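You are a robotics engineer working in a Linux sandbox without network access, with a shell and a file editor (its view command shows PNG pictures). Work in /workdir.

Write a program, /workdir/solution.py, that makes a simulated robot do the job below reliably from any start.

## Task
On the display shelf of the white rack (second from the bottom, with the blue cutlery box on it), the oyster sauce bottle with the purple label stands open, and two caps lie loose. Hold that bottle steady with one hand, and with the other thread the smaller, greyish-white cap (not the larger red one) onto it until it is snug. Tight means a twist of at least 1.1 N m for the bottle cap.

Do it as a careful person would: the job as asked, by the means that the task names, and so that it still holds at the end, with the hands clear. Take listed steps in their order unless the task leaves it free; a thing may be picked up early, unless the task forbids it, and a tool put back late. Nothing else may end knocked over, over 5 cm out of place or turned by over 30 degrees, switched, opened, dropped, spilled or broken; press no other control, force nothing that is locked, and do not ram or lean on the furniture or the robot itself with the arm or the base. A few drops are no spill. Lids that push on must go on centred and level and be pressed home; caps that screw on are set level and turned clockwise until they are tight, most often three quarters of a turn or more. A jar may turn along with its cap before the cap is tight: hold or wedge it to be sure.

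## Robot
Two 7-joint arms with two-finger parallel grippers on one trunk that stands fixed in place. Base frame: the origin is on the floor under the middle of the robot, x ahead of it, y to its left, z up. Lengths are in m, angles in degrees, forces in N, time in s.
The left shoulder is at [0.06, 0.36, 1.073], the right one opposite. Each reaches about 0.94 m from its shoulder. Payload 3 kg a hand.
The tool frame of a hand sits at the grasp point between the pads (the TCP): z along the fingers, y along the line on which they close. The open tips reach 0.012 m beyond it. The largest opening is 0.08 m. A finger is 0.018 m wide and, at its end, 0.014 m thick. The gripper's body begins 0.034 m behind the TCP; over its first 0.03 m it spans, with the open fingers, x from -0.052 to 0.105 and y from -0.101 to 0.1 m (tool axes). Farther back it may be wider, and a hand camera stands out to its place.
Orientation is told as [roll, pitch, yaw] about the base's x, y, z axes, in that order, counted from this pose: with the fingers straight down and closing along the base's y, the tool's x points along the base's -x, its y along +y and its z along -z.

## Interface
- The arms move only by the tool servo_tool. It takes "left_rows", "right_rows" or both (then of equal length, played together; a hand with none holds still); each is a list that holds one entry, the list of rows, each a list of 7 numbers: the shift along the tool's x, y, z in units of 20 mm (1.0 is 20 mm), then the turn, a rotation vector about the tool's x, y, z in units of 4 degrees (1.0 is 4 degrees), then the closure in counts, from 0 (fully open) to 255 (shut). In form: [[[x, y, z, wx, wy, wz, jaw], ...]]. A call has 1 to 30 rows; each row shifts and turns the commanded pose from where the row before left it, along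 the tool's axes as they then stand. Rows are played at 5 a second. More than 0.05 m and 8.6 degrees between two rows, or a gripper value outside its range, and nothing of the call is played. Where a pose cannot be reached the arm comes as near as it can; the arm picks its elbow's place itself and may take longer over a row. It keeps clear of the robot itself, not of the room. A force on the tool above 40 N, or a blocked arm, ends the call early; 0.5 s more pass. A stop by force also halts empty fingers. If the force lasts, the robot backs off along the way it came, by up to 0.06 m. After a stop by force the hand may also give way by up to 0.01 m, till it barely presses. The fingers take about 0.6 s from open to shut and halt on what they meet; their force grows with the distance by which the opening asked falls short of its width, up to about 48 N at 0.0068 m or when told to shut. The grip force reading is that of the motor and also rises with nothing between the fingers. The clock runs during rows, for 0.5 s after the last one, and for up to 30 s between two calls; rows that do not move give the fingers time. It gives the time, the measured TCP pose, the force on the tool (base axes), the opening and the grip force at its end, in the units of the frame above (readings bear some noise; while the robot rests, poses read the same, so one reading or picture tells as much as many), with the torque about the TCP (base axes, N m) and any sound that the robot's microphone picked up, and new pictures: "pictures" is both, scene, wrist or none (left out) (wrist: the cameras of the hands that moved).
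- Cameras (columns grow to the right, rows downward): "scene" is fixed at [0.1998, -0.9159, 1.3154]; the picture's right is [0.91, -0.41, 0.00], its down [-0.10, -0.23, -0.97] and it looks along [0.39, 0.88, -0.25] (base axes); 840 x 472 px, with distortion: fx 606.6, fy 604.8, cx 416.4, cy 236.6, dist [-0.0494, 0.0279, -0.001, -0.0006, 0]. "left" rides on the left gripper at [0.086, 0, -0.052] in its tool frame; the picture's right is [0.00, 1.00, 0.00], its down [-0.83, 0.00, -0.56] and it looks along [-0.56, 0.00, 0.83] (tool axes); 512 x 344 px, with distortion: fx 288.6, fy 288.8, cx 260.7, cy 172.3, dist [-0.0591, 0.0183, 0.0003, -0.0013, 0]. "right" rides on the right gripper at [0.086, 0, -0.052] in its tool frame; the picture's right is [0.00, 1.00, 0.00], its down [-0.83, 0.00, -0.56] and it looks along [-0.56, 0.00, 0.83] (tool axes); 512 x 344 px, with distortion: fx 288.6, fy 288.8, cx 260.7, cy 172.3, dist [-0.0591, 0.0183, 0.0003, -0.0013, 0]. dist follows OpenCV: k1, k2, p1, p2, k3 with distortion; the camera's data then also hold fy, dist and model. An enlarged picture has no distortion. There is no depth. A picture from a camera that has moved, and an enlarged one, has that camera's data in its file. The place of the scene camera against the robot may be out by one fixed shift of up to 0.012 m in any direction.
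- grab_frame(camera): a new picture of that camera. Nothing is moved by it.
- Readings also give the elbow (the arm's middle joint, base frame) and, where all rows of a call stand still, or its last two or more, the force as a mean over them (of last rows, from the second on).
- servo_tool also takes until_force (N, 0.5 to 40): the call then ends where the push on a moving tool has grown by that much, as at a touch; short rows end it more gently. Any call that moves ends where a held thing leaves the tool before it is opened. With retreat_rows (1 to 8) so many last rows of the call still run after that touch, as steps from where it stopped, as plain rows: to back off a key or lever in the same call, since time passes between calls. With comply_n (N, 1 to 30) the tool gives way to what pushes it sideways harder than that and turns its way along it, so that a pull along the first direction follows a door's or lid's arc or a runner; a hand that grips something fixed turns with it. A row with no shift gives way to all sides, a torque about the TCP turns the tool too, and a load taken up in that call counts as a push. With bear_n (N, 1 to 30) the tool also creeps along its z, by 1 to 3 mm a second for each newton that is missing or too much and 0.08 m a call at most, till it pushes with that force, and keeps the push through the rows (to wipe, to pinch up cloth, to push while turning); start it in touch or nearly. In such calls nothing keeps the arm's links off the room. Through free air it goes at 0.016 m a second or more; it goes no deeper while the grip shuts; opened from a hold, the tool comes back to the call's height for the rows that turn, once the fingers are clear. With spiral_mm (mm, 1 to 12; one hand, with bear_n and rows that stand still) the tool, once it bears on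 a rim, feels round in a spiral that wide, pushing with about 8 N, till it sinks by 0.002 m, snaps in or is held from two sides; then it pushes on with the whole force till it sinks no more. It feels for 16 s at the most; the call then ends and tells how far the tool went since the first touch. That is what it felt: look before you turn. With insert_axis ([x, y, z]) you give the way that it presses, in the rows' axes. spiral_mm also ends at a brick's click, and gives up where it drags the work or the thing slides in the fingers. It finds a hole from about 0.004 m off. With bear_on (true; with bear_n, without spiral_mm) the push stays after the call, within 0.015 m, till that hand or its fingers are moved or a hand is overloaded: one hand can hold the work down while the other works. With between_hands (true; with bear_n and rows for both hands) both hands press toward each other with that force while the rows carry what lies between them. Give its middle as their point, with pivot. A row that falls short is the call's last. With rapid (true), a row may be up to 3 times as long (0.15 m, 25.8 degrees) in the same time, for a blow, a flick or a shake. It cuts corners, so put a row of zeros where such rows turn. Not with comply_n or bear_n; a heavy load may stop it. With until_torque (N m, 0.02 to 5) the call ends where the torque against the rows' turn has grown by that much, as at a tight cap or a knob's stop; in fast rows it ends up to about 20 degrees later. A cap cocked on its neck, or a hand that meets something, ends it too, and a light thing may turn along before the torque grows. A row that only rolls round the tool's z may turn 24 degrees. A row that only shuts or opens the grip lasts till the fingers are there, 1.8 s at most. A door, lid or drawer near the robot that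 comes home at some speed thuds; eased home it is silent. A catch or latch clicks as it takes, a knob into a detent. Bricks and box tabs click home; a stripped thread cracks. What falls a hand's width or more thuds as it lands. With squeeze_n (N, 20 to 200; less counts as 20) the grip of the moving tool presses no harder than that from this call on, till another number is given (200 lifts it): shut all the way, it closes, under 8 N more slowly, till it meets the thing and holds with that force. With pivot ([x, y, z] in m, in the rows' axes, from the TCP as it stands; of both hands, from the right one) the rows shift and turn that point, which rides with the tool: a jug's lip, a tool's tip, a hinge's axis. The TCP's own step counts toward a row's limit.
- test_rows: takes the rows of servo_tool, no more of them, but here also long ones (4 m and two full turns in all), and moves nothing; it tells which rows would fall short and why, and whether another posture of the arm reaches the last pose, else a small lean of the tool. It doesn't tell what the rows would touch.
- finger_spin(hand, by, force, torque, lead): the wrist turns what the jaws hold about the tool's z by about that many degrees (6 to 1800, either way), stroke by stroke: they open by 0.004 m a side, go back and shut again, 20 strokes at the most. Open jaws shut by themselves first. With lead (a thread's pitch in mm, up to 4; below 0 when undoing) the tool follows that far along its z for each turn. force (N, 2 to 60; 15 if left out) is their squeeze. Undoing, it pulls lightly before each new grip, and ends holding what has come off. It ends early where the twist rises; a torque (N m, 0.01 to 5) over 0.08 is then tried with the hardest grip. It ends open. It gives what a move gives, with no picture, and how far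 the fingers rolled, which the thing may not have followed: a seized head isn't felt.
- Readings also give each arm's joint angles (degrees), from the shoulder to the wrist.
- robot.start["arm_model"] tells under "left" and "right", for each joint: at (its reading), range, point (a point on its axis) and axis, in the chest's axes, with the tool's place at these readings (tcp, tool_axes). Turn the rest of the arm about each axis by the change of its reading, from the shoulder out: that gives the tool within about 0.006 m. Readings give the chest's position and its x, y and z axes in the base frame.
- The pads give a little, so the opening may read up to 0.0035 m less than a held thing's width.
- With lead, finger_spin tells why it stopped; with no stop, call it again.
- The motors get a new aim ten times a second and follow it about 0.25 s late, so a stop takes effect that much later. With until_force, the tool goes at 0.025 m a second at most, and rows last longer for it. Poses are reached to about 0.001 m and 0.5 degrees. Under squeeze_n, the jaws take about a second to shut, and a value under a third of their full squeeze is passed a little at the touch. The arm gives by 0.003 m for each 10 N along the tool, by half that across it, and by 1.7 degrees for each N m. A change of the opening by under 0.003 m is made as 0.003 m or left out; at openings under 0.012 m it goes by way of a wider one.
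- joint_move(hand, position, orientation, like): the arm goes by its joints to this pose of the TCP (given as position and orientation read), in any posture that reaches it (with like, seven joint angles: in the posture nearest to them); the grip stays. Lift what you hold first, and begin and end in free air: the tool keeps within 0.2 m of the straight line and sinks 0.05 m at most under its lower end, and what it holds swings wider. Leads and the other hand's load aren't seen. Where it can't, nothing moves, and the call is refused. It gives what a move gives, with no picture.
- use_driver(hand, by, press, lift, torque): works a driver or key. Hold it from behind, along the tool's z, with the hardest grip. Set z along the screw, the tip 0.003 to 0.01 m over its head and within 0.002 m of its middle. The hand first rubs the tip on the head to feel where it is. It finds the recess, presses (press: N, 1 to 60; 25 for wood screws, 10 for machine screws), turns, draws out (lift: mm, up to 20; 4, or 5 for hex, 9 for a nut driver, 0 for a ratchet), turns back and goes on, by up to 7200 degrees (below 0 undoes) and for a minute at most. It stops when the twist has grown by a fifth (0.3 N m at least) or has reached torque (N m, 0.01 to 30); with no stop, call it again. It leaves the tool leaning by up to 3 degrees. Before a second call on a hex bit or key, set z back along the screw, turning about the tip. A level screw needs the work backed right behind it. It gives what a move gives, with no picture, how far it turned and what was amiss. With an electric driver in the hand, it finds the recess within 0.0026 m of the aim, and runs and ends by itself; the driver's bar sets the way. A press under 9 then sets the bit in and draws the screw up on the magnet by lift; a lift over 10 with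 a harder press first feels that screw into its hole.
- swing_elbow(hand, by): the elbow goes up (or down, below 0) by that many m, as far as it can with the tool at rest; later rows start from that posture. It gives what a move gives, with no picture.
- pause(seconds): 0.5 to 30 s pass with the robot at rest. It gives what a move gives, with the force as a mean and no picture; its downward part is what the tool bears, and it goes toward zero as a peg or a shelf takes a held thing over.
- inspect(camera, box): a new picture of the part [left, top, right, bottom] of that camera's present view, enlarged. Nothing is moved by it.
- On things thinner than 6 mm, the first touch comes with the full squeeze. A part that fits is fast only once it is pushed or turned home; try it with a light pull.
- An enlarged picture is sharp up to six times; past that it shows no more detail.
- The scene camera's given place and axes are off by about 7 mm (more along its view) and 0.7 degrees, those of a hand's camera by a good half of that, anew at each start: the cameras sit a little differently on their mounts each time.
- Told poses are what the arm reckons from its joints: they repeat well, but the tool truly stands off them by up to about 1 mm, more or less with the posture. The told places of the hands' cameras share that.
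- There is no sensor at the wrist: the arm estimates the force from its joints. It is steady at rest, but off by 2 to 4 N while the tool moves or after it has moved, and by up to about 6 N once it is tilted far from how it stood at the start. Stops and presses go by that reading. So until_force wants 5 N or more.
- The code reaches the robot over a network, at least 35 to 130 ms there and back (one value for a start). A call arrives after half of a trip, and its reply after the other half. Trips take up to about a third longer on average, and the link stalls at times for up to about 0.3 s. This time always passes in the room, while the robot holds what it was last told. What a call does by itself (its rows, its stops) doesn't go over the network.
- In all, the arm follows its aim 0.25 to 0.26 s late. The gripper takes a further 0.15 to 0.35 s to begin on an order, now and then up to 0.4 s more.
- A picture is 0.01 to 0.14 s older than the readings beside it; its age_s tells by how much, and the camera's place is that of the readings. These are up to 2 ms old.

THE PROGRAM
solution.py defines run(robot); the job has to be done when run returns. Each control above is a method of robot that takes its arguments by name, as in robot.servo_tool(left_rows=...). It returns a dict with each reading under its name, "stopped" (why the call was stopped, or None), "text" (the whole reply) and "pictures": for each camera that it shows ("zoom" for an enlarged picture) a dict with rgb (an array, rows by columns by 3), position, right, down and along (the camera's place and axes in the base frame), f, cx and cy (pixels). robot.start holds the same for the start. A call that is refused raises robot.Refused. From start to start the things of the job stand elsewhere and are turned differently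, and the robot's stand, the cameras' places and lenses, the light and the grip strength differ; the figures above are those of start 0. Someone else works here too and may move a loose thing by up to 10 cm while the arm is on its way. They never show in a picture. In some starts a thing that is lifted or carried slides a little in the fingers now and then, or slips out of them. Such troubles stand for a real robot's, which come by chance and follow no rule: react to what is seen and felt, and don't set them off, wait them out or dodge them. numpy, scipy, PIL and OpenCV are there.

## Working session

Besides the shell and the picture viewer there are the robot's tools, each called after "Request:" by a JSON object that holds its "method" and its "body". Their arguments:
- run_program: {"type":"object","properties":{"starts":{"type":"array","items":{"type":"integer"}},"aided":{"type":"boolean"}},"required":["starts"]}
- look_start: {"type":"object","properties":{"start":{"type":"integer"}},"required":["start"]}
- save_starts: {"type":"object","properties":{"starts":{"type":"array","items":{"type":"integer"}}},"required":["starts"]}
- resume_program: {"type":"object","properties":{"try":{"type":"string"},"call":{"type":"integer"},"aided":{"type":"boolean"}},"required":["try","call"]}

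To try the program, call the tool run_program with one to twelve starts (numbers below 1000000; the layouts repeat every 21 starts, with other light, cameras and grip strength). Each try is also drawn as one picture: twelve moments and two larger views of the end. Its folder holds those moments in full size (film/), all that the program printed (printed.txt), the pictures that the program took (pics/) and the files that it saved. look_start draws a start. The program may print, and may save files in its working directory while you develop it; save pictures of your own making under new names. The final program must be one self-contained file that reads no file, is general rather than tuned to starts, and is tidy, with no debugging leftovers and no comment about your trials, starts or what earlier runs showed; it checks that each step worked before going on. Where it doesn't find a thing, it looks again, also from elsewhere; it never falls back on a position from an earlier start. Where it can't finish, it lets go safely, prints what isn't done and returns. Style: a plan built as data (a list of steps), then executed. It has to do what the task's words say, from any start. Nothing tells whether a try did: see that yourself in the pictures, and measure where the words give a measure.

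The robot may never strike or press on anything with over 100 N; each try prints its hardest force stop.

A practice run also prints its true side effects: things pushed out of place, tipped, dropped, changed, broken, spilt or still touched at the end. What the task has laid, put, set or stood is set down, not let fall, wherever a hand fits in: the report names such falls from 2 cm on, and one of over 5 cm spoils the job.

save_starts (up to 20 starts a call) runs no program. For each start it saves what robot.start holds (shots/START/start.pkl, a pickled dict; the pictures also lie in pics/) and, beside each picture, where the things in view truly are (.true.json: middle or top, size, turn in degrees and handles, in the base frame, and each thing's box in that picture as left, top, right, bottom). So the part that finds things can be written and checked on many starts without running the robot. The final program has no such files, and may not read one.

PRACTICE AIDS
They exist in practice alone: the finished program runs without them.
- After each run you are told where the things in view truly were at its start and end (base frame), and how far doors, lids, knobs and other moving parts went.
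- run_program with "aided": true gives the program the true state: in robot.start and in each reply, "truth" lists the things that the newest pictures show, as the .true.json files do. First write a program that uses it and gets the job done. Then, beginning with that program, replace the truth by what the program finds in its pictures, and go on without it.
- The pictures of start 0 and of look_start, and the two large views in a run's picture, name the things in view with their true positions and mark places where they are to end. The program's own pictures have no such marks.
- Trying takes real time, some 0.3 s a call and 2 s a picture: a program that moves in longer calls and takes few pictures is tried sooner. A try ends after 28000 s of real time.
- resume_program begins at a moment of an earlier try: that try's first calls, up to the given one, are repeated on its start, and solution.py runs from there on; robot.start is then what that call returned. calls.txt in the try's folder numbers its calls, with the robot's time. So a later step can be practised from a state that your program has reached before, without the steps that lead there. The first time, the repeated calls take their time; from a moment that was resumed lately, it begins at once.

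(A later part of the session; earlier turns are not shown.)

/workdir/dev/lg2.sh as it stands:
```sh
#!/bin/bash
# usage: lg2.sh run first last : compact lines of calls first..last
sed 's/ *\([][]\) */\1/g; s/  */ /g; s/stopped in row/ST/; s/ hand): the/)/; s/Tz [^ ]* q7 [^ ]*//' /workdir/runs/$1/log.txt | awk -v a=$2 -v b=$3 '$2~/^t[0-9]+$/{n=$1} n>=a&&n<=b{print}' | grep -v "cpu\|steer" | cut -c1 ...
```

```bash
cd /workdir && dev/lg2.sh 056_start229 92 112 170; grep -h "team " runs/05[236]_*/log.txt | cut -c1-120
```

```text
 92 t139 grab_ r[0.8823 -0.1113 0.9719]gap 0.0799/0.0799 g0 F[-0.6 -1.7 1.2] sc 0.99 b ([0.934, -0.132, 0.89], 59.0, 0) c ([0.839, -0.186, 0.831], 150.0, 90) 
 find_bottle[0.9339 -0.1359 0.8]
 93 t140 servo r[0.8944 -0.1208 0.9711]gap 0.0799/0.0799 g0 F[0.5 -1.4 -0.7] sc 1.00 b ([0.934, -0.132, 0.89], 59.0, 0) c ([0.839, -0.186, 0.831], 150.0, 90) 
 94 t141 servo r[0.9318 -0.1343 0.9708]gap 0.0799/0.0799 g0 F[3.1 -2.6 1.9] sc 0.86 b ([0.934, -0.132, 0.89], 59.0, 0) c ([0.839, -0.186, 0.831], 150.0, 90) 
 foot[0.9339 -0.1359 0.8]
== bring the bottle out
 95 t144 servo r{'squeeze_n': 200}[0.932 -0.1353 0.9704]gap 0.0320/0.0799 g43 F[2.8 -3.1 2.3] sc 0.85 b ([0.934, -0.133, 0.891], 59.0, 1) c ([0.839, -0.186, 0.831], 150.0
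 96 t145 servo r[0.9311 -0.1345 0.9865]gap 0.0320/0.0799 g42 F[-0.5 -0.7 -2.5] sc 0.61 b ([0.934, -0.132, 0.907], 59.0, 1) c ([0.839, -0.186, 0.831], 150.0, 90) 
 97 t147 servo r[0.8898 -0.1199 0.986]gap 0.0320/0.0799 g41 F[2.3 -2.3 -4.6] sc 0.60 b ([0.892, -0.118, 0.907], 60.0, 1) c ([0.839, -0.186, 0.831], 150.0, 90) 
 98 t148 swing r{'by': 0.0077424510427235305}[0.8899 -0.1193 0.9868]gap 0.0320/0.0799 g42 F[-0.1 -0.5 -4.3] sc 0.58 b ([0.892, -0.117, 0.908], 60.0, 1) c ([0.839, -0.186,
 99 t149 servo r[0.8549 -0.1029 0.9864]gap 0.0319/0.0799 g42 F[0.7 -2.4 -3.4] sc 0.63 b ([0.858, -0.102, 0.907], 63.0, 1) c ([0.839, -0.186, 0.831], 150.0, 90) 
100 t151 servo r[0.8208 -0.0867 0.9864]gap 0.0313/0.0799 g42 F[0.8 -1.9 -4.2] sc 0.59 b ([0.823, -0.086, 0.901], 66.0, 0) c ([0.839, -0.186, 0.831], 150.0, 90) 
101 t153 servo r{'until_force': 8}[0.8209 -0.087 0.9762]gap 0.0313/0.0799 g42 F[2.7 -2. -1.2] sc 0.87 b ([0.823, -0.086, 0.891], 66.0, 1) c ([0.839, -0.186, 0.831], 150.0
102 t154 servo r[0.8212 -0.087 0.9763]gap 0.0317/0.0799 g6 F[2.7 -1.9 -2.1] sc 0.84 b ([0.824, -0.086, 0.891], 66.0, 1) c ([0.839, -0.186, 0.831], 150.0, 90) 
103 t156 servo r[0.8212 -0.087 0.9762]gap 0.0347/0.0799 g0 F[3.1 -2.4 0.9] sc 0.84 b ([0.824, -0.087, 0.89], 66.0, 0) c ([0.839, -0.186, 0.831], 150.0, 90) 
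104 t157 servo r[0.8212 -0.087 0.9762]gap 0.0398/0.0799 g0 F[3. -2.8 0.7] sc 0.86 b ([0.824, -0.087, 0.89], 66.0, 0) c ([0.839, -0.186, 0.831], 150.0, 90) 
105 t159 servo r[0.8212 -0.087 0.9762]gap 0.0797/0.0799 g0 F[2.9 -2.5 0.7] sc 0.86 b ([0.824, -0.087, 0.89], 66.0, 0) c ([0.839, -0.186, 0.831], 150.0, 90) 
106 t161 servo r[0.7623 -0.0754 0.9764]gap 0.0797/0.0799 g0 F[-0.4 -3.1 0.6] sc 0.85 b ([0.824, -0.087, 0.89], 66.0, 0) c ([0.67, -0.07, 0.807], -90.0, 0) 
107 t161 grab_ r[0.7623 -0.0754 0.9764]gap 0.0797/0.0799 g0 F[-0.4 -3.1 0.6] sc 0.85 b ([0.824, -0.087, 0.89], 66.0, 0) c ([0.67, -0.07, 0.807], -90.0, 0) 
 find_bottle[0.8234 -0.0892 0.8]
108 t163 servo r[0.8205 -0.0885 0.971]gap 0.0797/0.0799 g0 F[-0.9 -0.2 1.5] sc 0.97 b ([0.824, -0.087, 0.89], 66.0, 0) c ([0.839, -0.186, 0.831], 150.0, 90) 
109 t166 servo r{'squeeze_n': 200}[0.8204 -0.0883 0.9711]gap 0.0317/0.0799 g42 F[-0.8 0.1 1.9] sc 0.98 b ([0.824, -0.087, 0.891], 66.0, 0) c ([0.839, -0.186, 0.831], 150.
110 t167 servo r[0.8211 -0.0888 0.9862]gap 0.0317/0.0799 g41 F[1. -2.7 -4.3] sc 0.59 b ([0.825, -0.088, 0.906], 66.0, 0) c ([0.839, -0.186, 0.831], 150.0, 90) 
111 t169 servo r[0.7866 -0.0706 0.9867]gap 0.0317/0.0799 g42 F[1. -2.2 -3.8] sc 0.61 b ([0.791, -0.07, 0.906], 71.0, 0) c ([0.839, -0.186, 0.831], 150.0, 90) 
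112 t170 servo r[0.7521 -0.0559 0.9868]gap 0.0317/0.0799 g42 F[0.5 -1.7 -2.1] sc 0.60 b ([0.756, -0.055, 0.906], 76.0, 0) c ([0.67, -0.07, 0.807], -90.0, 0) 
   team right 0.40 [0.3  0.3  0.92] carry 0.40 dip 30 legs 10 entry 0.47 hold 0.54
   team left 0.41 [ 0.3  -0.3   0.92] carry 0.41 dip 30 legs 8 entry 0.45 hold 0.96
   team right 0.51 [0.35 0.3  0.84] carry 0.51 dip 30 legs 10 entry 0.54 hold 0.67
   team right 0.50 [0.4  0.1  0.92] carry 0.50 dip 30 legs 8 entry 0.73 hold 0.85
   team right 0.41 [0.3  0.3  0.92] carry 0.41 dip 30 legs 11 entry 0.55 hold 0.48
   team left 0.55 [ 0.3  -0.3   0.92] carry 0.55 dip 30 legs 9 entry 0.58 hold 0.97
   team right 0.45 [0.3  0.3  0.92] carry 0.45 dip 30 legs 11 entry 0.47 hold 0.54
   team left 0.54 [ 0.3  -0.3   0.92] carry 0.54 dip 30 legs 7 entry 0.61 hold 0.96
   team right 0.54 [0.35 0.3  0.92] carry 0.54 dip 30 legs 10 entry 0.63 hold 0.96
   team right 0.49 [0.4  0.1  0.92] carry 0.49 dip 30 legs 8 entry 0.73 hold 0.85
   team right 0.39 [0.3  0.3  0.92] carry 0.39 dip 30 legs 10 entry 0.42 hold 0.48
   team left 0.50 [ 0.3  -0.3   0.92] carry 0.50 dip 30 legs 8 entry 0.52 hold 0.97
   team right 0.60 [0.4  0.1  0.92] carry 0.60 dip 30 legs 9 entry 0.69 hold 0.83
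   team right 0.83 [0.5  0.   0.84] carry 0.90 dip 30 legs 5 entry 0.90 hold 1.15
   team right 0.83 [0.5  0.   0.84] carry 0.90 dip 0 legs 4 entry 0.90 hold 1.15
   team right 0.57 [ 0.55 -0.1   0.92] carry 0.57 dip 30 legs 6 entry 0.59 hold 1.15
```

```bash
cd /workdir && sed -n 50,84p runs/055_start233/calls.txt | tr '\n' ';'; echo; sed -n 84,135p runs/055_start229/calls.txt | tr '\n' ';'; cat > dev/peek.py <<'E'
def run(robot):
    s=robot.start
    for h in('left','right'): print(h,s[h+'_position'],s[h+'_orientation'],s[h+'_joint angles'],s[h+'_finger_gap'],s[h+'_contact_force'])
    print(s['stopped'],[(t['centre'],t['tilt']) for t in s.get('truth',[]) if t['name']=='oyster sauce bottle' and t['centre'][2]<1.15])
E
cp dev/peek.py solution.py
```

```text
50 86.1 s grab_frame;51 87.2 s servo_tool;52 88.6 s servo_tool;53 91.0 s servo_tool;54 92.1 s servo_tool;55 93.7 s servo_tool;56 95.3 s servo_tool;57 96.7 s servo_tool;58 97.9 s servo_tool;59 99.3 s servo_tool;60 104.0 s servo_tool;61 105.5 s pause;62 107.1 s pause;63 108.1 s swing_elbow;64 112.5 s servo_tool;65 113.9 s servo_tool;66 115.0 s servo_tool;67 116.4 s servo_tool;68 117.8 s servo_tool;69 119.8 s servo_tool;70 123.8 s servo_tool;71 125.1 s servo_tool;72 126.5 s servo_tool;73 128.3 s servo_tool;74 130.1 s servo_tool;75 132.0 s servo_tool;76 132.1 s grab_frame;77 134.1 s servo_tool;78 136.5 s servo_tool;79 137.7 s servo_tool;80 140.4 s servo_tool;81 141.7 s servo_tool;82 143.1 s servo_tool;83 144.9 s servo_tool;84 146.8 s servo_tool;
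84 128.2 s servo_tool;85 128.3 s grab_frame;86 129.5 s servo_tool;87 129.5 s grab_frame;88 130.9 s servo_tool;89 132.2 s servo_tool;90 134.8 s servo_tool;91 136.7 s servo_tool;92 137.6 s swing_elbow;93 139.2 s servo_tool;94 140.1 s swing_elbow;95 142.4 s servo_tool;96 144.3 s servo_tool;97 145.9 s servo_tool;98 147.3 s servo_tool;99 148.7 s servo_tool;100 150.0 s servo_tool;101 151.4 s servo_tool;102 152.9 s servo_tool;103 154.3 s servo_tool;104 155.9 s servo_tool;105 157.4 s servo_tool;106 158.6 s servo_tool;107 159.8 s servo_tool;108 161.2 s servo_tool;109 162.5 s servo_tool;110 163.7 s servo_tool;111 164.8 s servo_tool;112 166.4 s pause;113 167.7 s servo_tool;114 168.9 s servo_tool;115 170.4 s servo_tool;116 171.9 s servo_tool;117 173.1 s servo_tool;118 174.3 s servo_tool;119 175.8 s servo_tool;120 177.6 s servo_tool;121 178.9 s servo_tool;122 180.4 s servo_tool;123 181.8 s servo_tool;124 183.3 s servo_tool;125 184.8 s servo_tool;126 186.1 s servo_tool;127 187.7 s servo_tool;128 189.2 s servo_tool;129 190.9 s servo_tool;130 192.5 s servo_tool;131 195.5 s servo_tool;132 197.0 s servo_tool;133 198.3 s servo_tool;134 199.9 s servo_tool;135 201.8 s servo_tool;
```

View /workdir/runs/055_start233/film.png

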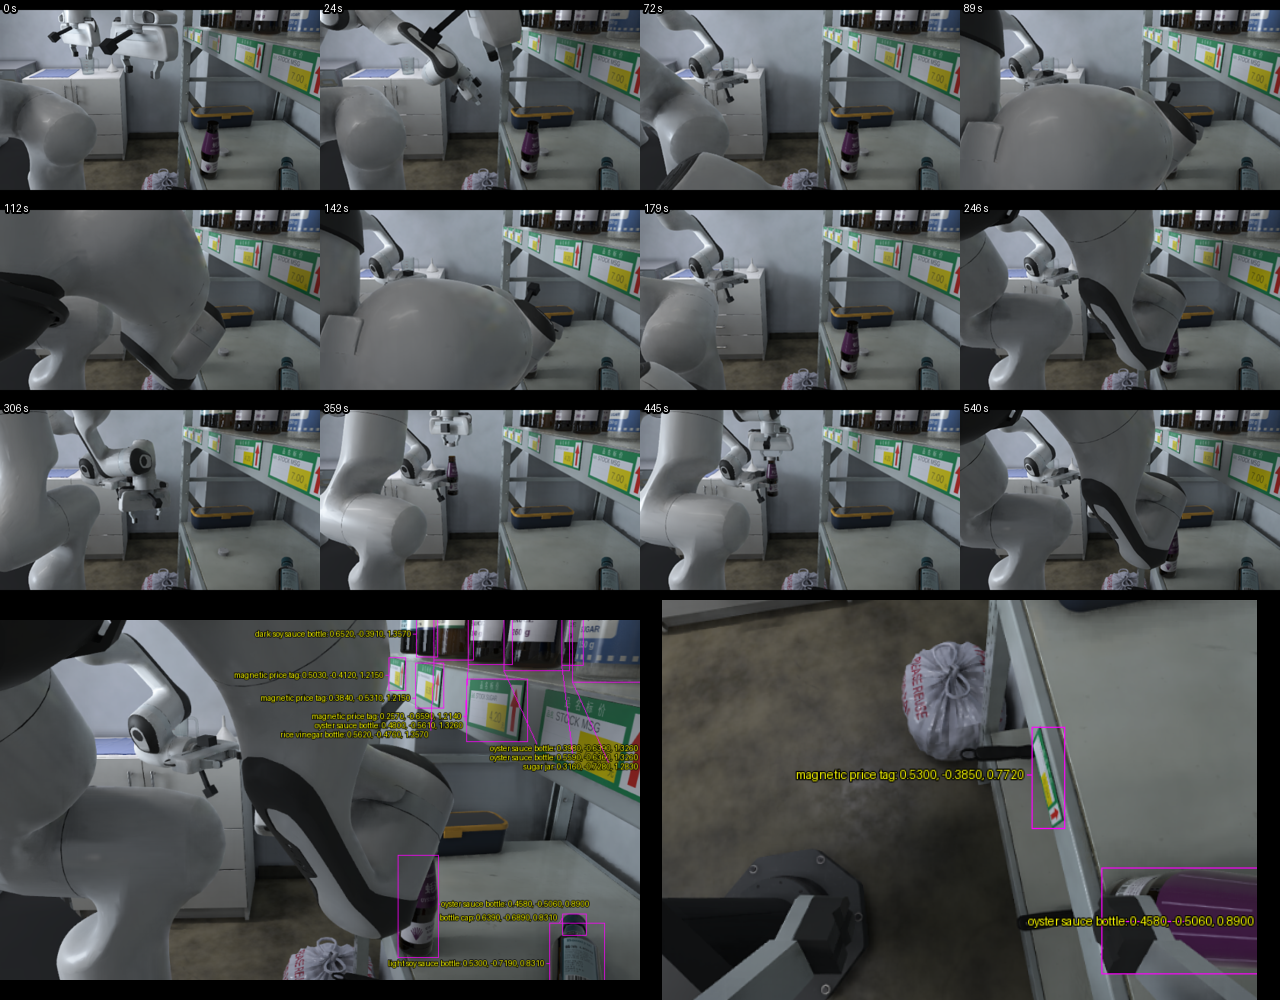

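Request:
{"method": "resume_program", "body": {"try": "055_start233", "call": 59, "aided": true}}

```text
start 233: the program ran to its end; ended at 99 s after 0 calls; force stops 0; side effects: oyster is still touched; picture: runs/064_start233/film.png
truly, at the start (base frame, m): oyster sauce bottle middle [0.456, -0.51, 0.89], turned -31.0 degrees; magnetic price tag middle [0.384, -0.531, 1.215], turned -135.0 degrees; magnetic price tag middle [0.503, -0.412, 1.215], turned -135.0 degrees; magnetic price tag middle [0.253, -0.663, 1.215], turned -135.0 degrees; oyster sauce bottle middle [0.48, -0.561, 1.326], turned -145.0 degrees; magnetic price tag middle [0.586, -0.329, 1.215], turned -135.0 degrees; oyster sauce bottle middle [0.398, -0.639, 1.326], turned -134.0 degrees; rice vinegar bottle middle [0.562, -0.476, 1.357], turned -122.0 degrees; sugar jar middle [0.316, -0.728, 1.283], turned -133.0 degrees; magnetic price tag middle [0.169, -0.746, 1.215], turned -135.0 degrees; oyster sauce bottle middle [0.559, -0.636, 1.326], turned -135.0 degrees; magnetic price tag middle [0.67, -0.245, 1.215], turned -135.0 degrees; dark soy sauce bottle middle [0.652, -0.391, 1.357], turned -134.0 degrees; jar lid middle [0.368, -0.65, 0.81], turned -135.0 degrees; magnetic price tag middle [0.329, -0.586, 0.762], turned -135.0 degrees; magnetic price tag middle [0.53, -0.385, 0.772], turned -135.0 degrees
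truly, at the end (base frame, m): oyster sauce bottle middle [0.392, -0.395, 0.905], turned 2.0 degrees; magnetic price tag middle [0.503, -0.412, 1.215], turned -135.0 degrees; magnetic price tag middle [0.53, -0.385, 0.772], turned -135.0 degrees; magnetic price tag middle [0.384, -0.531, 1.215], turned -135.0 degrees; bottle cap middle [0.601, -0.488, 0.807], turned -135.0 degrees; oyster sauce bottle middle [0.48, -0.561, 1.326], turned -145.0 degrees; magnetic price tag middle [0.253, -0.663, 1.215], turned -135.0 degrees; light soy sauce bottle middle [0.53, -0.719, 0.831], turned 105.0 degrees; rice vinegar bottle middle [0.562, -0.476, 1.357], turned -122.0 degrees; oyster sauce bottle middle [0.398, -0.639, 1.326], turned -134.0 degrees; bottle cap middle [0.639, -0.689, 0.831], turned 105.0 degrees; dark soy sauce bottle middle [0.652, -0.391, 1.357], turned -134.0 degrees; oyster sauce bottle middle [0.559, -0.636, 1.326], turned -135.0 degrees; sugar jar middle [0.316, -0.728, 1.283], turned -133.0 degrees; display cutlery box lid middle [0.821, -0.361, 0.868], turned to -0.0 degrees (shut 0.0, open 110.0)
truly, parts that move: display cutlery box lid turns from 0 (shut) to 110 (open) degrees: -0 at the start, -0 to -0 on the way, -0 at the end
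left [0.4805, 0.1011, 0.9799] [-0.4, -89.8, -78.9] [30.7, 7.3, -20.6, 148.8, 110.1, 83.5, -156.2] 0.0802 [5.0, 0.5, -1.4]
right [0.3905, -0.3959, 0.9866] [-0.8, 60.2, -144.7] [45.8, -51.1, -94.0, 157.8, -146.8, -17.0, -119.5] 0.0323 [-2.7, 1.4, -5.3]
None [([0.392, -0.395, 0.905], 0)]
```

Request:
{"method": "resume_program", "body": {"try": "055_start233", "call": 60, "aided": true}}

```text
start 233: the program ran to its end; ended at 104 s after 0 calls; force stops 0; side effects: oyster was pushed out of place; oyster is still touched; stock tag sugar is still touched; picture: runs/065_start233/film.png
truly, at the start (base frame, m): oyster sauce bottle middle [0.456, -0.51, 0.89], turned -31.0 degrees; magnetic price tag middle [0.384, -0.531, 1.215], turned -135.0 degrees; magnetic price tag middle [0.503, -0.412, 1.215], turned -135.0 degrees; magnetic price tag middle [0.253, -0.663, 1.215], turned -135.0 degrees; oyster sauce bottle middle [0.48, -0.561, 1.326], turned -145.0 degrees; magnetic price tag middle [0.586, -0.329, 1.215], turned -135.0 degrees; oyster sauce bottle middle [0.398, -0.639, 1.326], turned -134.0 degrees; rice vinegar bottle middle [0.562, -0.476, 1.357], turned -122.0 degrees; sugar jar middle [0.316, -0.728, 1.283], turned -133.0 degrees; magnetic price tag middle [0.169, -0.746, 1.215], turned -135.0 degrees; oyster sauce bottle middle [0.559, -0.636, 1.326], turned -135.0 degrees; magnetic price tag middle [0.67, -0.245, 1.215], turned -135.0 degrees; dark soy sauce bottle middle [0.652, -0.391, 1.357], turned -134.0 degrees; jar lid middle [0.368, -0.65, 0.81], turned -135.0 degrees; magnetic price tag middle [0.329, -0.586, 0.762], turned -135.0 degrees; magnetic price tag middle [0.53, -0.385, 0.772], turned -135.0 degrees
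truly, at the end (base frame, m): oyster sauce bottle middle [0.468, -0.119, 0.977], turned 1.0 degrees; magnetic price tag middle [0.67, -0.245, 1.215], turned -135.0 degrees; magnetic price tag middle [0.586, -0.329, 1.215], turned -135.0 degrees; magnetic price tag middle [0.503, -0.412, 1.215], turned -135.0 degrees; magnetic price tag middle [0.53, -0.385, 0.772], turned -135.0 degrees; light soy sauce bottle middle [0.729, -0.31, 1.357], turned -122.0 degrees; dark soy sauce bottle middle [0.652, -0.391, 1.357], turned -134.0 degrees; magnetic price tag middle [0.384, -0.531, 1.215], turned -135.0 degrees
left [0.4804, 0.102, 0.98] [3.3, -89.9, -82.6] [30.7, 7.3, -20.6, 148.8, 110.1, 83.5, -156.2] 0.0802 [3.8, 1.2, -0.7]
right [0.4663, -0.1191, 1.0589] [0.4, 60.2, -148.6] [94.0, -59.6, -72.2, 156.2, -129.2, 36.0, -95.3] 0.0319 [-1.6, 2.3, -5.7]
stopped in row 21 (right hand): the arm was blocked (forearm on something outside); the commanded pose is now the measured one [([0.468, -0.119, 0.977], 0)]
```

```bash
cd /workdir && ls && wc -l src/*.py && cat src/a_geom.py
```

```text
dev
pics
runs
shots
solution.py
src
start0
  236 src/a_geom.py
  496 src/b_plan.py
  350 src/c_see.py
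   93 src/d_move.py
  628 src/e_job.py
 1803 total
"""Screws the small grey cap onto the open oyster sauce bottle on the display shelf.

The shelf above leaves no room for an upright hand over the bottle. So one hand (the
worker) brings the bottle out by its neck and gives it to the other (the holder), which
holds it steady while the worker fetches the cap and screws it on. Then the worker takes
the bottle back and stands it where it stood.
"""
from types import SimpleNamespace

import cv2
import numpy as np
from scipy import ndimage, optimize
from scipy.spatial.transform import Rotation

# ---------------------------------------------------------------- sizes (m)
SHELF_Z = 0.800          # top of the display shelf
CEILING_Z = 1.186        # lower edge of the next shelf
BAY_WIDTH = 1.12         # between the front posts
BAY_DEPTH = 0.49
BOTTLE_RADIUS, BOTTLE_HEIGHT = 0.027, 0.181
NECK_GRIP = 0.170        # heights on the bottle at which the hands take it
BODY_GRIP = 0.060
CAP_RADIUS, CAP_HEIGHT = 0.019, 0.014
PAD_AHEAD = 0.003        # the middle of the pads lies this far beyond the TCP
FULL_GAP = 0.08

X, Y, UP = np.eye(3)
OTHER = {"left": "right", "right": "left"}


class Trouble(Exception):
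    """A step did not work and cannot be made good."""


# ---------------------------------------------------------------- poses
def turn(axis, degrees):
    """Rotation matrices about x, y or z (axis 0, 1 or 2) for an array of angles."""
    angle = np.radians(degrees)
    i, j = (axis + 1) % 3, (axis + 2) % 3
    out = np.zeros(np.shape(angle) + (3, 3))
    out[..., axis, axis] = 1
    out[..., i, i] = out[..., j, j] = np.cos(angle)
    out[..., j, i] = np.sin(angle)
    out[..., i, j] = -out[..., j, i]
    return out


def apply(rot, vec):
    return (rot @ np.asarray(vec, float)[..., None])[..., 0]


def transposed(rot):
    return np.swapaxes(rot, -1, -2)


def unit(vec):
    return vec / np.linalg.norm(vec, axis=-1, keepdims=True)


def wrap(degrees):
    return (degrees + 180) % 360 - 180


def rotvec(rot):
    return Rotation.from_matrix(rot.reshape(-1, 3, 3)).as_rotvec().reshape(rot.shape[:-1])


def from_rotvec(vec):
    return Rotation.from_rotvec(vec.reshape(-1, 3)).as_matrix().reshape(vec.shape + (3,))


def heading_of(yaw):
    return turn(2, yaw)[..., 0]


def bearing(vec):
    return np.degrees(np.arctan2(vec[..., 1], vec[..., 0]))


def aimed(yaw, dip):
    """Tool axes with the fingers pointing along yaw and dip degrees down, camera on top."""
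    return turn(2, yaw) @ turn(1, dip) @ np.array([[0.0, 0, 1], [0, -1, 0], [1, 0, 0]])


FINGERS_DOWN = np.diag([-1.0, 1, -1])


def axes_of(orientation):
    roll, pitch, yaw = orientation
    return turn(2, yaw) @ turn(1, pitch) @ turn(0, roll) @ FINGERS_DOWN


def orientation_of(axes):
    rot = axes @ FINGERS_DOWN
    yaw = bearing(rot[:, 0]) if np.hypot(rot[0, 0], rot[1, 0]) > 1e-6 else 0.0
    rest = turn(2, -yaw) @ rot
    roll, pitch = np.degrees([np.arctan2(-rest[1, 2], rest[1, 1]), np.arctan2(-rest[2, 0], rest[0, 0])])
    return [float(roll), float(pitch), float(yaw)]


def sweep(poses, step=0.02, swing=5.0):
    """Poses (place, axes) in small steps along straight legs; the first pose is left out."""
    out = []
    for (p0, r0), (p1, r1) in zip(poses, poses[1:]):
        spin = rotvec(transposed(r0) @ r1)
        size = max(np.linalg.norm(p1 - p0, axis=-1).max() / step,
                   np.degrees(np.linalg.norm(spin, axis=-1).max()) / swing)
        count = max(1, int(np.ceil(size)))
        out += [(p0 + (p1 - p0) * t, r0 @ from_rotvec(spin * t)) for t in np.arange(1, count + 1) / count]
    return out


# ---------------------------------------------------------------- the arms
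UPPER_ARM = np.array([0.0825, 0, 0.316])
FOREARM = np.array([-0.0825, 0, 0.384])
WRIST_OFFSET, HAND_LENGTH = 0.088, 0.207
STRAIGHT_ELBOW = np.degrees(np.arctan(0.0825 / 0.316) + np.arctan(0.0825 / 0.384))
LEVERS = np.array([1, 1, 1, 0.3, 0.3, 0.3])      # weighs the tool's turns against its shifts
SHUNNED = np.array([17.2] * 6 + [0])             # how far the servo tries to keep each joint from its stops

# Balls that cover the right arm, as link, x, y, z, radius. The left arm is its mirror image.
BALLS = np.array(
    [(1, 0, 0, 0, .07), (1, 0, .07, 0, .062), (1, 0, 0, .08, .062), (1, 0, 0, .16, .06),
     (2, -.0825, 0, -.09, .06), (2, -.04, .03, -.04, .06), (2, 0, .06, 0, .06),
     (3, 0, 0, 0, .058), (3, 0, -.06, 0, .06), (3, -.065, -.025, .04, .06), (3, -.0825, 0, .1, .06),
     (4, 0, 0, -.22, .06), (4, 0, .04, -.17, .05), (4, 0, .075, -.12, .038), (4, 0, .085, -.07, .042),
     (4, 0, .08, 0, .054), (4, 0, .03, 0, .054),
     (5, 0, 0, 0, .056), (5, -.045, 0, -.01, .05), (5, -.088, 0, -.04, .052), (5, -.088, 0, .02, .048),
     (6, 0, 0, -.135, .048), (6, 0, -.066, -.125, .028), (6, 0, .065, -.115, .022),
     (6, .098, 0, -.069, .026), (6, .06, 0, -.09, .014), (6, -.036, 0, -.056, .021)]
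    + [(6, 0, y, z, .026) for y in np.linspace(-.079, .079, 6) for z in (-.058, -.08)]
    + [(6, 0, y, z, .012) for z in (-.018, 0) for y in (-.05, .05)])
BALL_LINK, BALL_RADIUS = BALLS[:, 0].astype(int), BALLS[:, 4]
HAND_SLACK = np.where(BALL_LINK == 6, 0.008, 0.0)   # the hand's way is known better than the arm's
TIP_RISE = np.outer(np.arange(len(BALLS)) >= len(BALLS) - 2, 0.018 * UP)   # the fingertips may come down to the shelf


class Arm:
    """Kinematics of one arm. Postures are arrays of seven joint readings in degrees."""

    def __init__(self, hand, start):
        model = start["arm_model"][hand]
        self.hand = hand
        self.mirror = 1 if hand == "right" else -1
        self.shoulder = np.array(start["chest position"]) + model["point"][0]
        self.low, self.high = np.array(model["range"]).T

    def links(self, q):
        """Origins and axes of the seven links; the last is the tool."""
        q = np.asarray(q, float)
        rots = []
        for k in range(7):
            joint = turn(1, q[..., k]) if k % 2 else turn(2, self.mirror * q[..., k])
            rots.append(rots[-1] @ joint if rots else joint)
        elbow = self.shoulder + rots[2] @ UPPER_ARM
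        wrist = elbow + rots[3] @ FOREARM
        tcp = wrist - WRIST_OFFSET * rots[5][..., 0] + HAND_LENGTH * rots[6][..., 2]
        shoulder = np.broadcast_to(self.shoulder, elbow.shape)
        return np.stack([shoulder, shoulder, elbow, elbow, wrist, wrist, tcp], -2), np.stack(rots, -3)

    def tool(self, q):
        origins, rots = self.links(q)
        return origins[..., 6, :], rots[..., 6, :, :]

    def balls(self, q):
        origins, rots = self.links(q)
        return origins[..., BALL_LINK, :] + apply(rots[..., BALL_LINK, :, :], BALLS[:, 1:4] * [1, self.mirror, 1])

    def postures(self, places, axes, spacing=10.0):
        """All postures for these tool poses, and for each the number of its pose."""
        last = np.arange(self.low[6] + 4, self.high[6], spacing)
        which = np.repeat(np.arange(len(places)), len(last))
        q7 = np.tile(last, len(places))
        r6 = axes[which] @ turn(2, -self.mirror * q7)
        wrist = places[which] - HAND_LENGTH * r6[..., 2] + WRIST_OFFSET * r6[..., 0]
        back = apply(transposed(r6), self.shoulder - wrist)
        a, b = np.linalg.norm(UPPER_ARM), np.linalg.norm(FOREARM)
        found = []
        with np.errstate(invalid="ignore"):
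            q4 = STRAIGHT_ELBOW + np.degrees(np.arccos(((back ** 2).sum(-1) - a * a - b * b) / (2 * a * b)))
            seen = -(turn(1, -q4) @ UPPER_ARM + FOREARM)
            spread = np.arccos(seen[:, 2] / np.hypot(back[:, 0], back[:, 2]))
            for wrist_side in (1, -1):
                q6 = wrap(np.degrees(np.arctan2(-back[:, 0], back[:, 2]) + wrist_side * spread) - 90) + 90
                q5 = wrap(np.where(seen[:, 0] < 0, 180, 0) - bearing(apply(turn(1, q6), back)))
                r3 = r6 @ turn(1, -q6) @ turn(2, -q5) @ turn(1, -q4)
                for side in (1, -1):
                    q1 = bearing(side * r3[:, :, 2])
                    q2 = side * np.degrees(np.arccos(r3[:, 2, 2]))
                    q3 = bearing(side * r3[:, 2, :] * [-1, 1, 1])
                    m = self.mirror
                    found.append(np.stack([m * q1, q2, m * q3, q4, m * q5, q6, q7], -1))
        q, which = np.concatenate(found), np.tile(which, 4)
        good = ((q > self.low) & (q < self.high)).all(-1)
        return q[good], which[good]

    def rates(self, q):
        """The tool's pose, and how it shifts and turns with each joint."""
        origins, rots = self.links(q)
        tcp = origins[..., 6, :]
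        pins = np.stack([rots[..., k, :, 1] if k % 2 else self.mirror * rots[..., k, :, 2] for k in range(7)], -2)
        levers = tcp[..., None, :] - origins[..., [0, 0, 0, 3, 4, 4, 6], :]
        return tcp, rots[..., 6, :, :], np.concatenate([np.cross(pins, levers), pins], -1)

    def self_motion(self, q):
        """The change of the joints, of length one, that leaves the tool at rest."""
        return np.linalg.svd(self.rates(q)[2])[0][..., -1]

    def follow(self, q, poses):
        """The postures that the servo goes through along these poses, and how sure that is (1 is sure).

        The servo moves the joints as little as it can, but swings the elbow to keep them off their stops.
        Near a singular posture it may take either of two branches.
        """
        q = np.array(q, float)
        trail, sure = [q], 9.0
        for place, axes in poses:
            q = np.clip(q, self.low + SHUNNED, self.high - SHUNNED)
            for _ in range(3):
                tcp, now, rates = self.rates(q)
                error = np.concatenate([place - tcp, rotvec(axes @ transposed(now))], -1)
                square = transposed(rates) @ rates + 1e-5 * np.eye(6)
                q = q + np.clip(np.degrees(rates @ np.linalg.solve(square, error[..., None]))[..., 0], -30, 30)
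            weakest = np.sqrt(np.linalg.eigvalsh(square * LEVERS * LEVERS[:, None])[..., 0])
            sure = np.minimum(sure, np.where(np.linalg.norm(error, axis=-1) < 0.002, weakest / 0.02 - 1, -1))
            trail.append(q)
        return np.stack(trail, -2), sure

    def leeway(self, q):
        """By how many degrees postures are clear of where the arm swings its elbow of itself."""
        return (np.minimum(q - self.low, self.high - q) - SHUNNED).min(-1)

    def ease(self, q):
        """How far postures are from joint stops and full stretch: 1 is ample, 0 is at the limit."""
        stops = np.minimum(q - self.low, self.high - q).min(-1)
        return np.minimum((stops - 3) / 12, (q[..., 3] - STRAIGHT_ELBOW) / 22)
```

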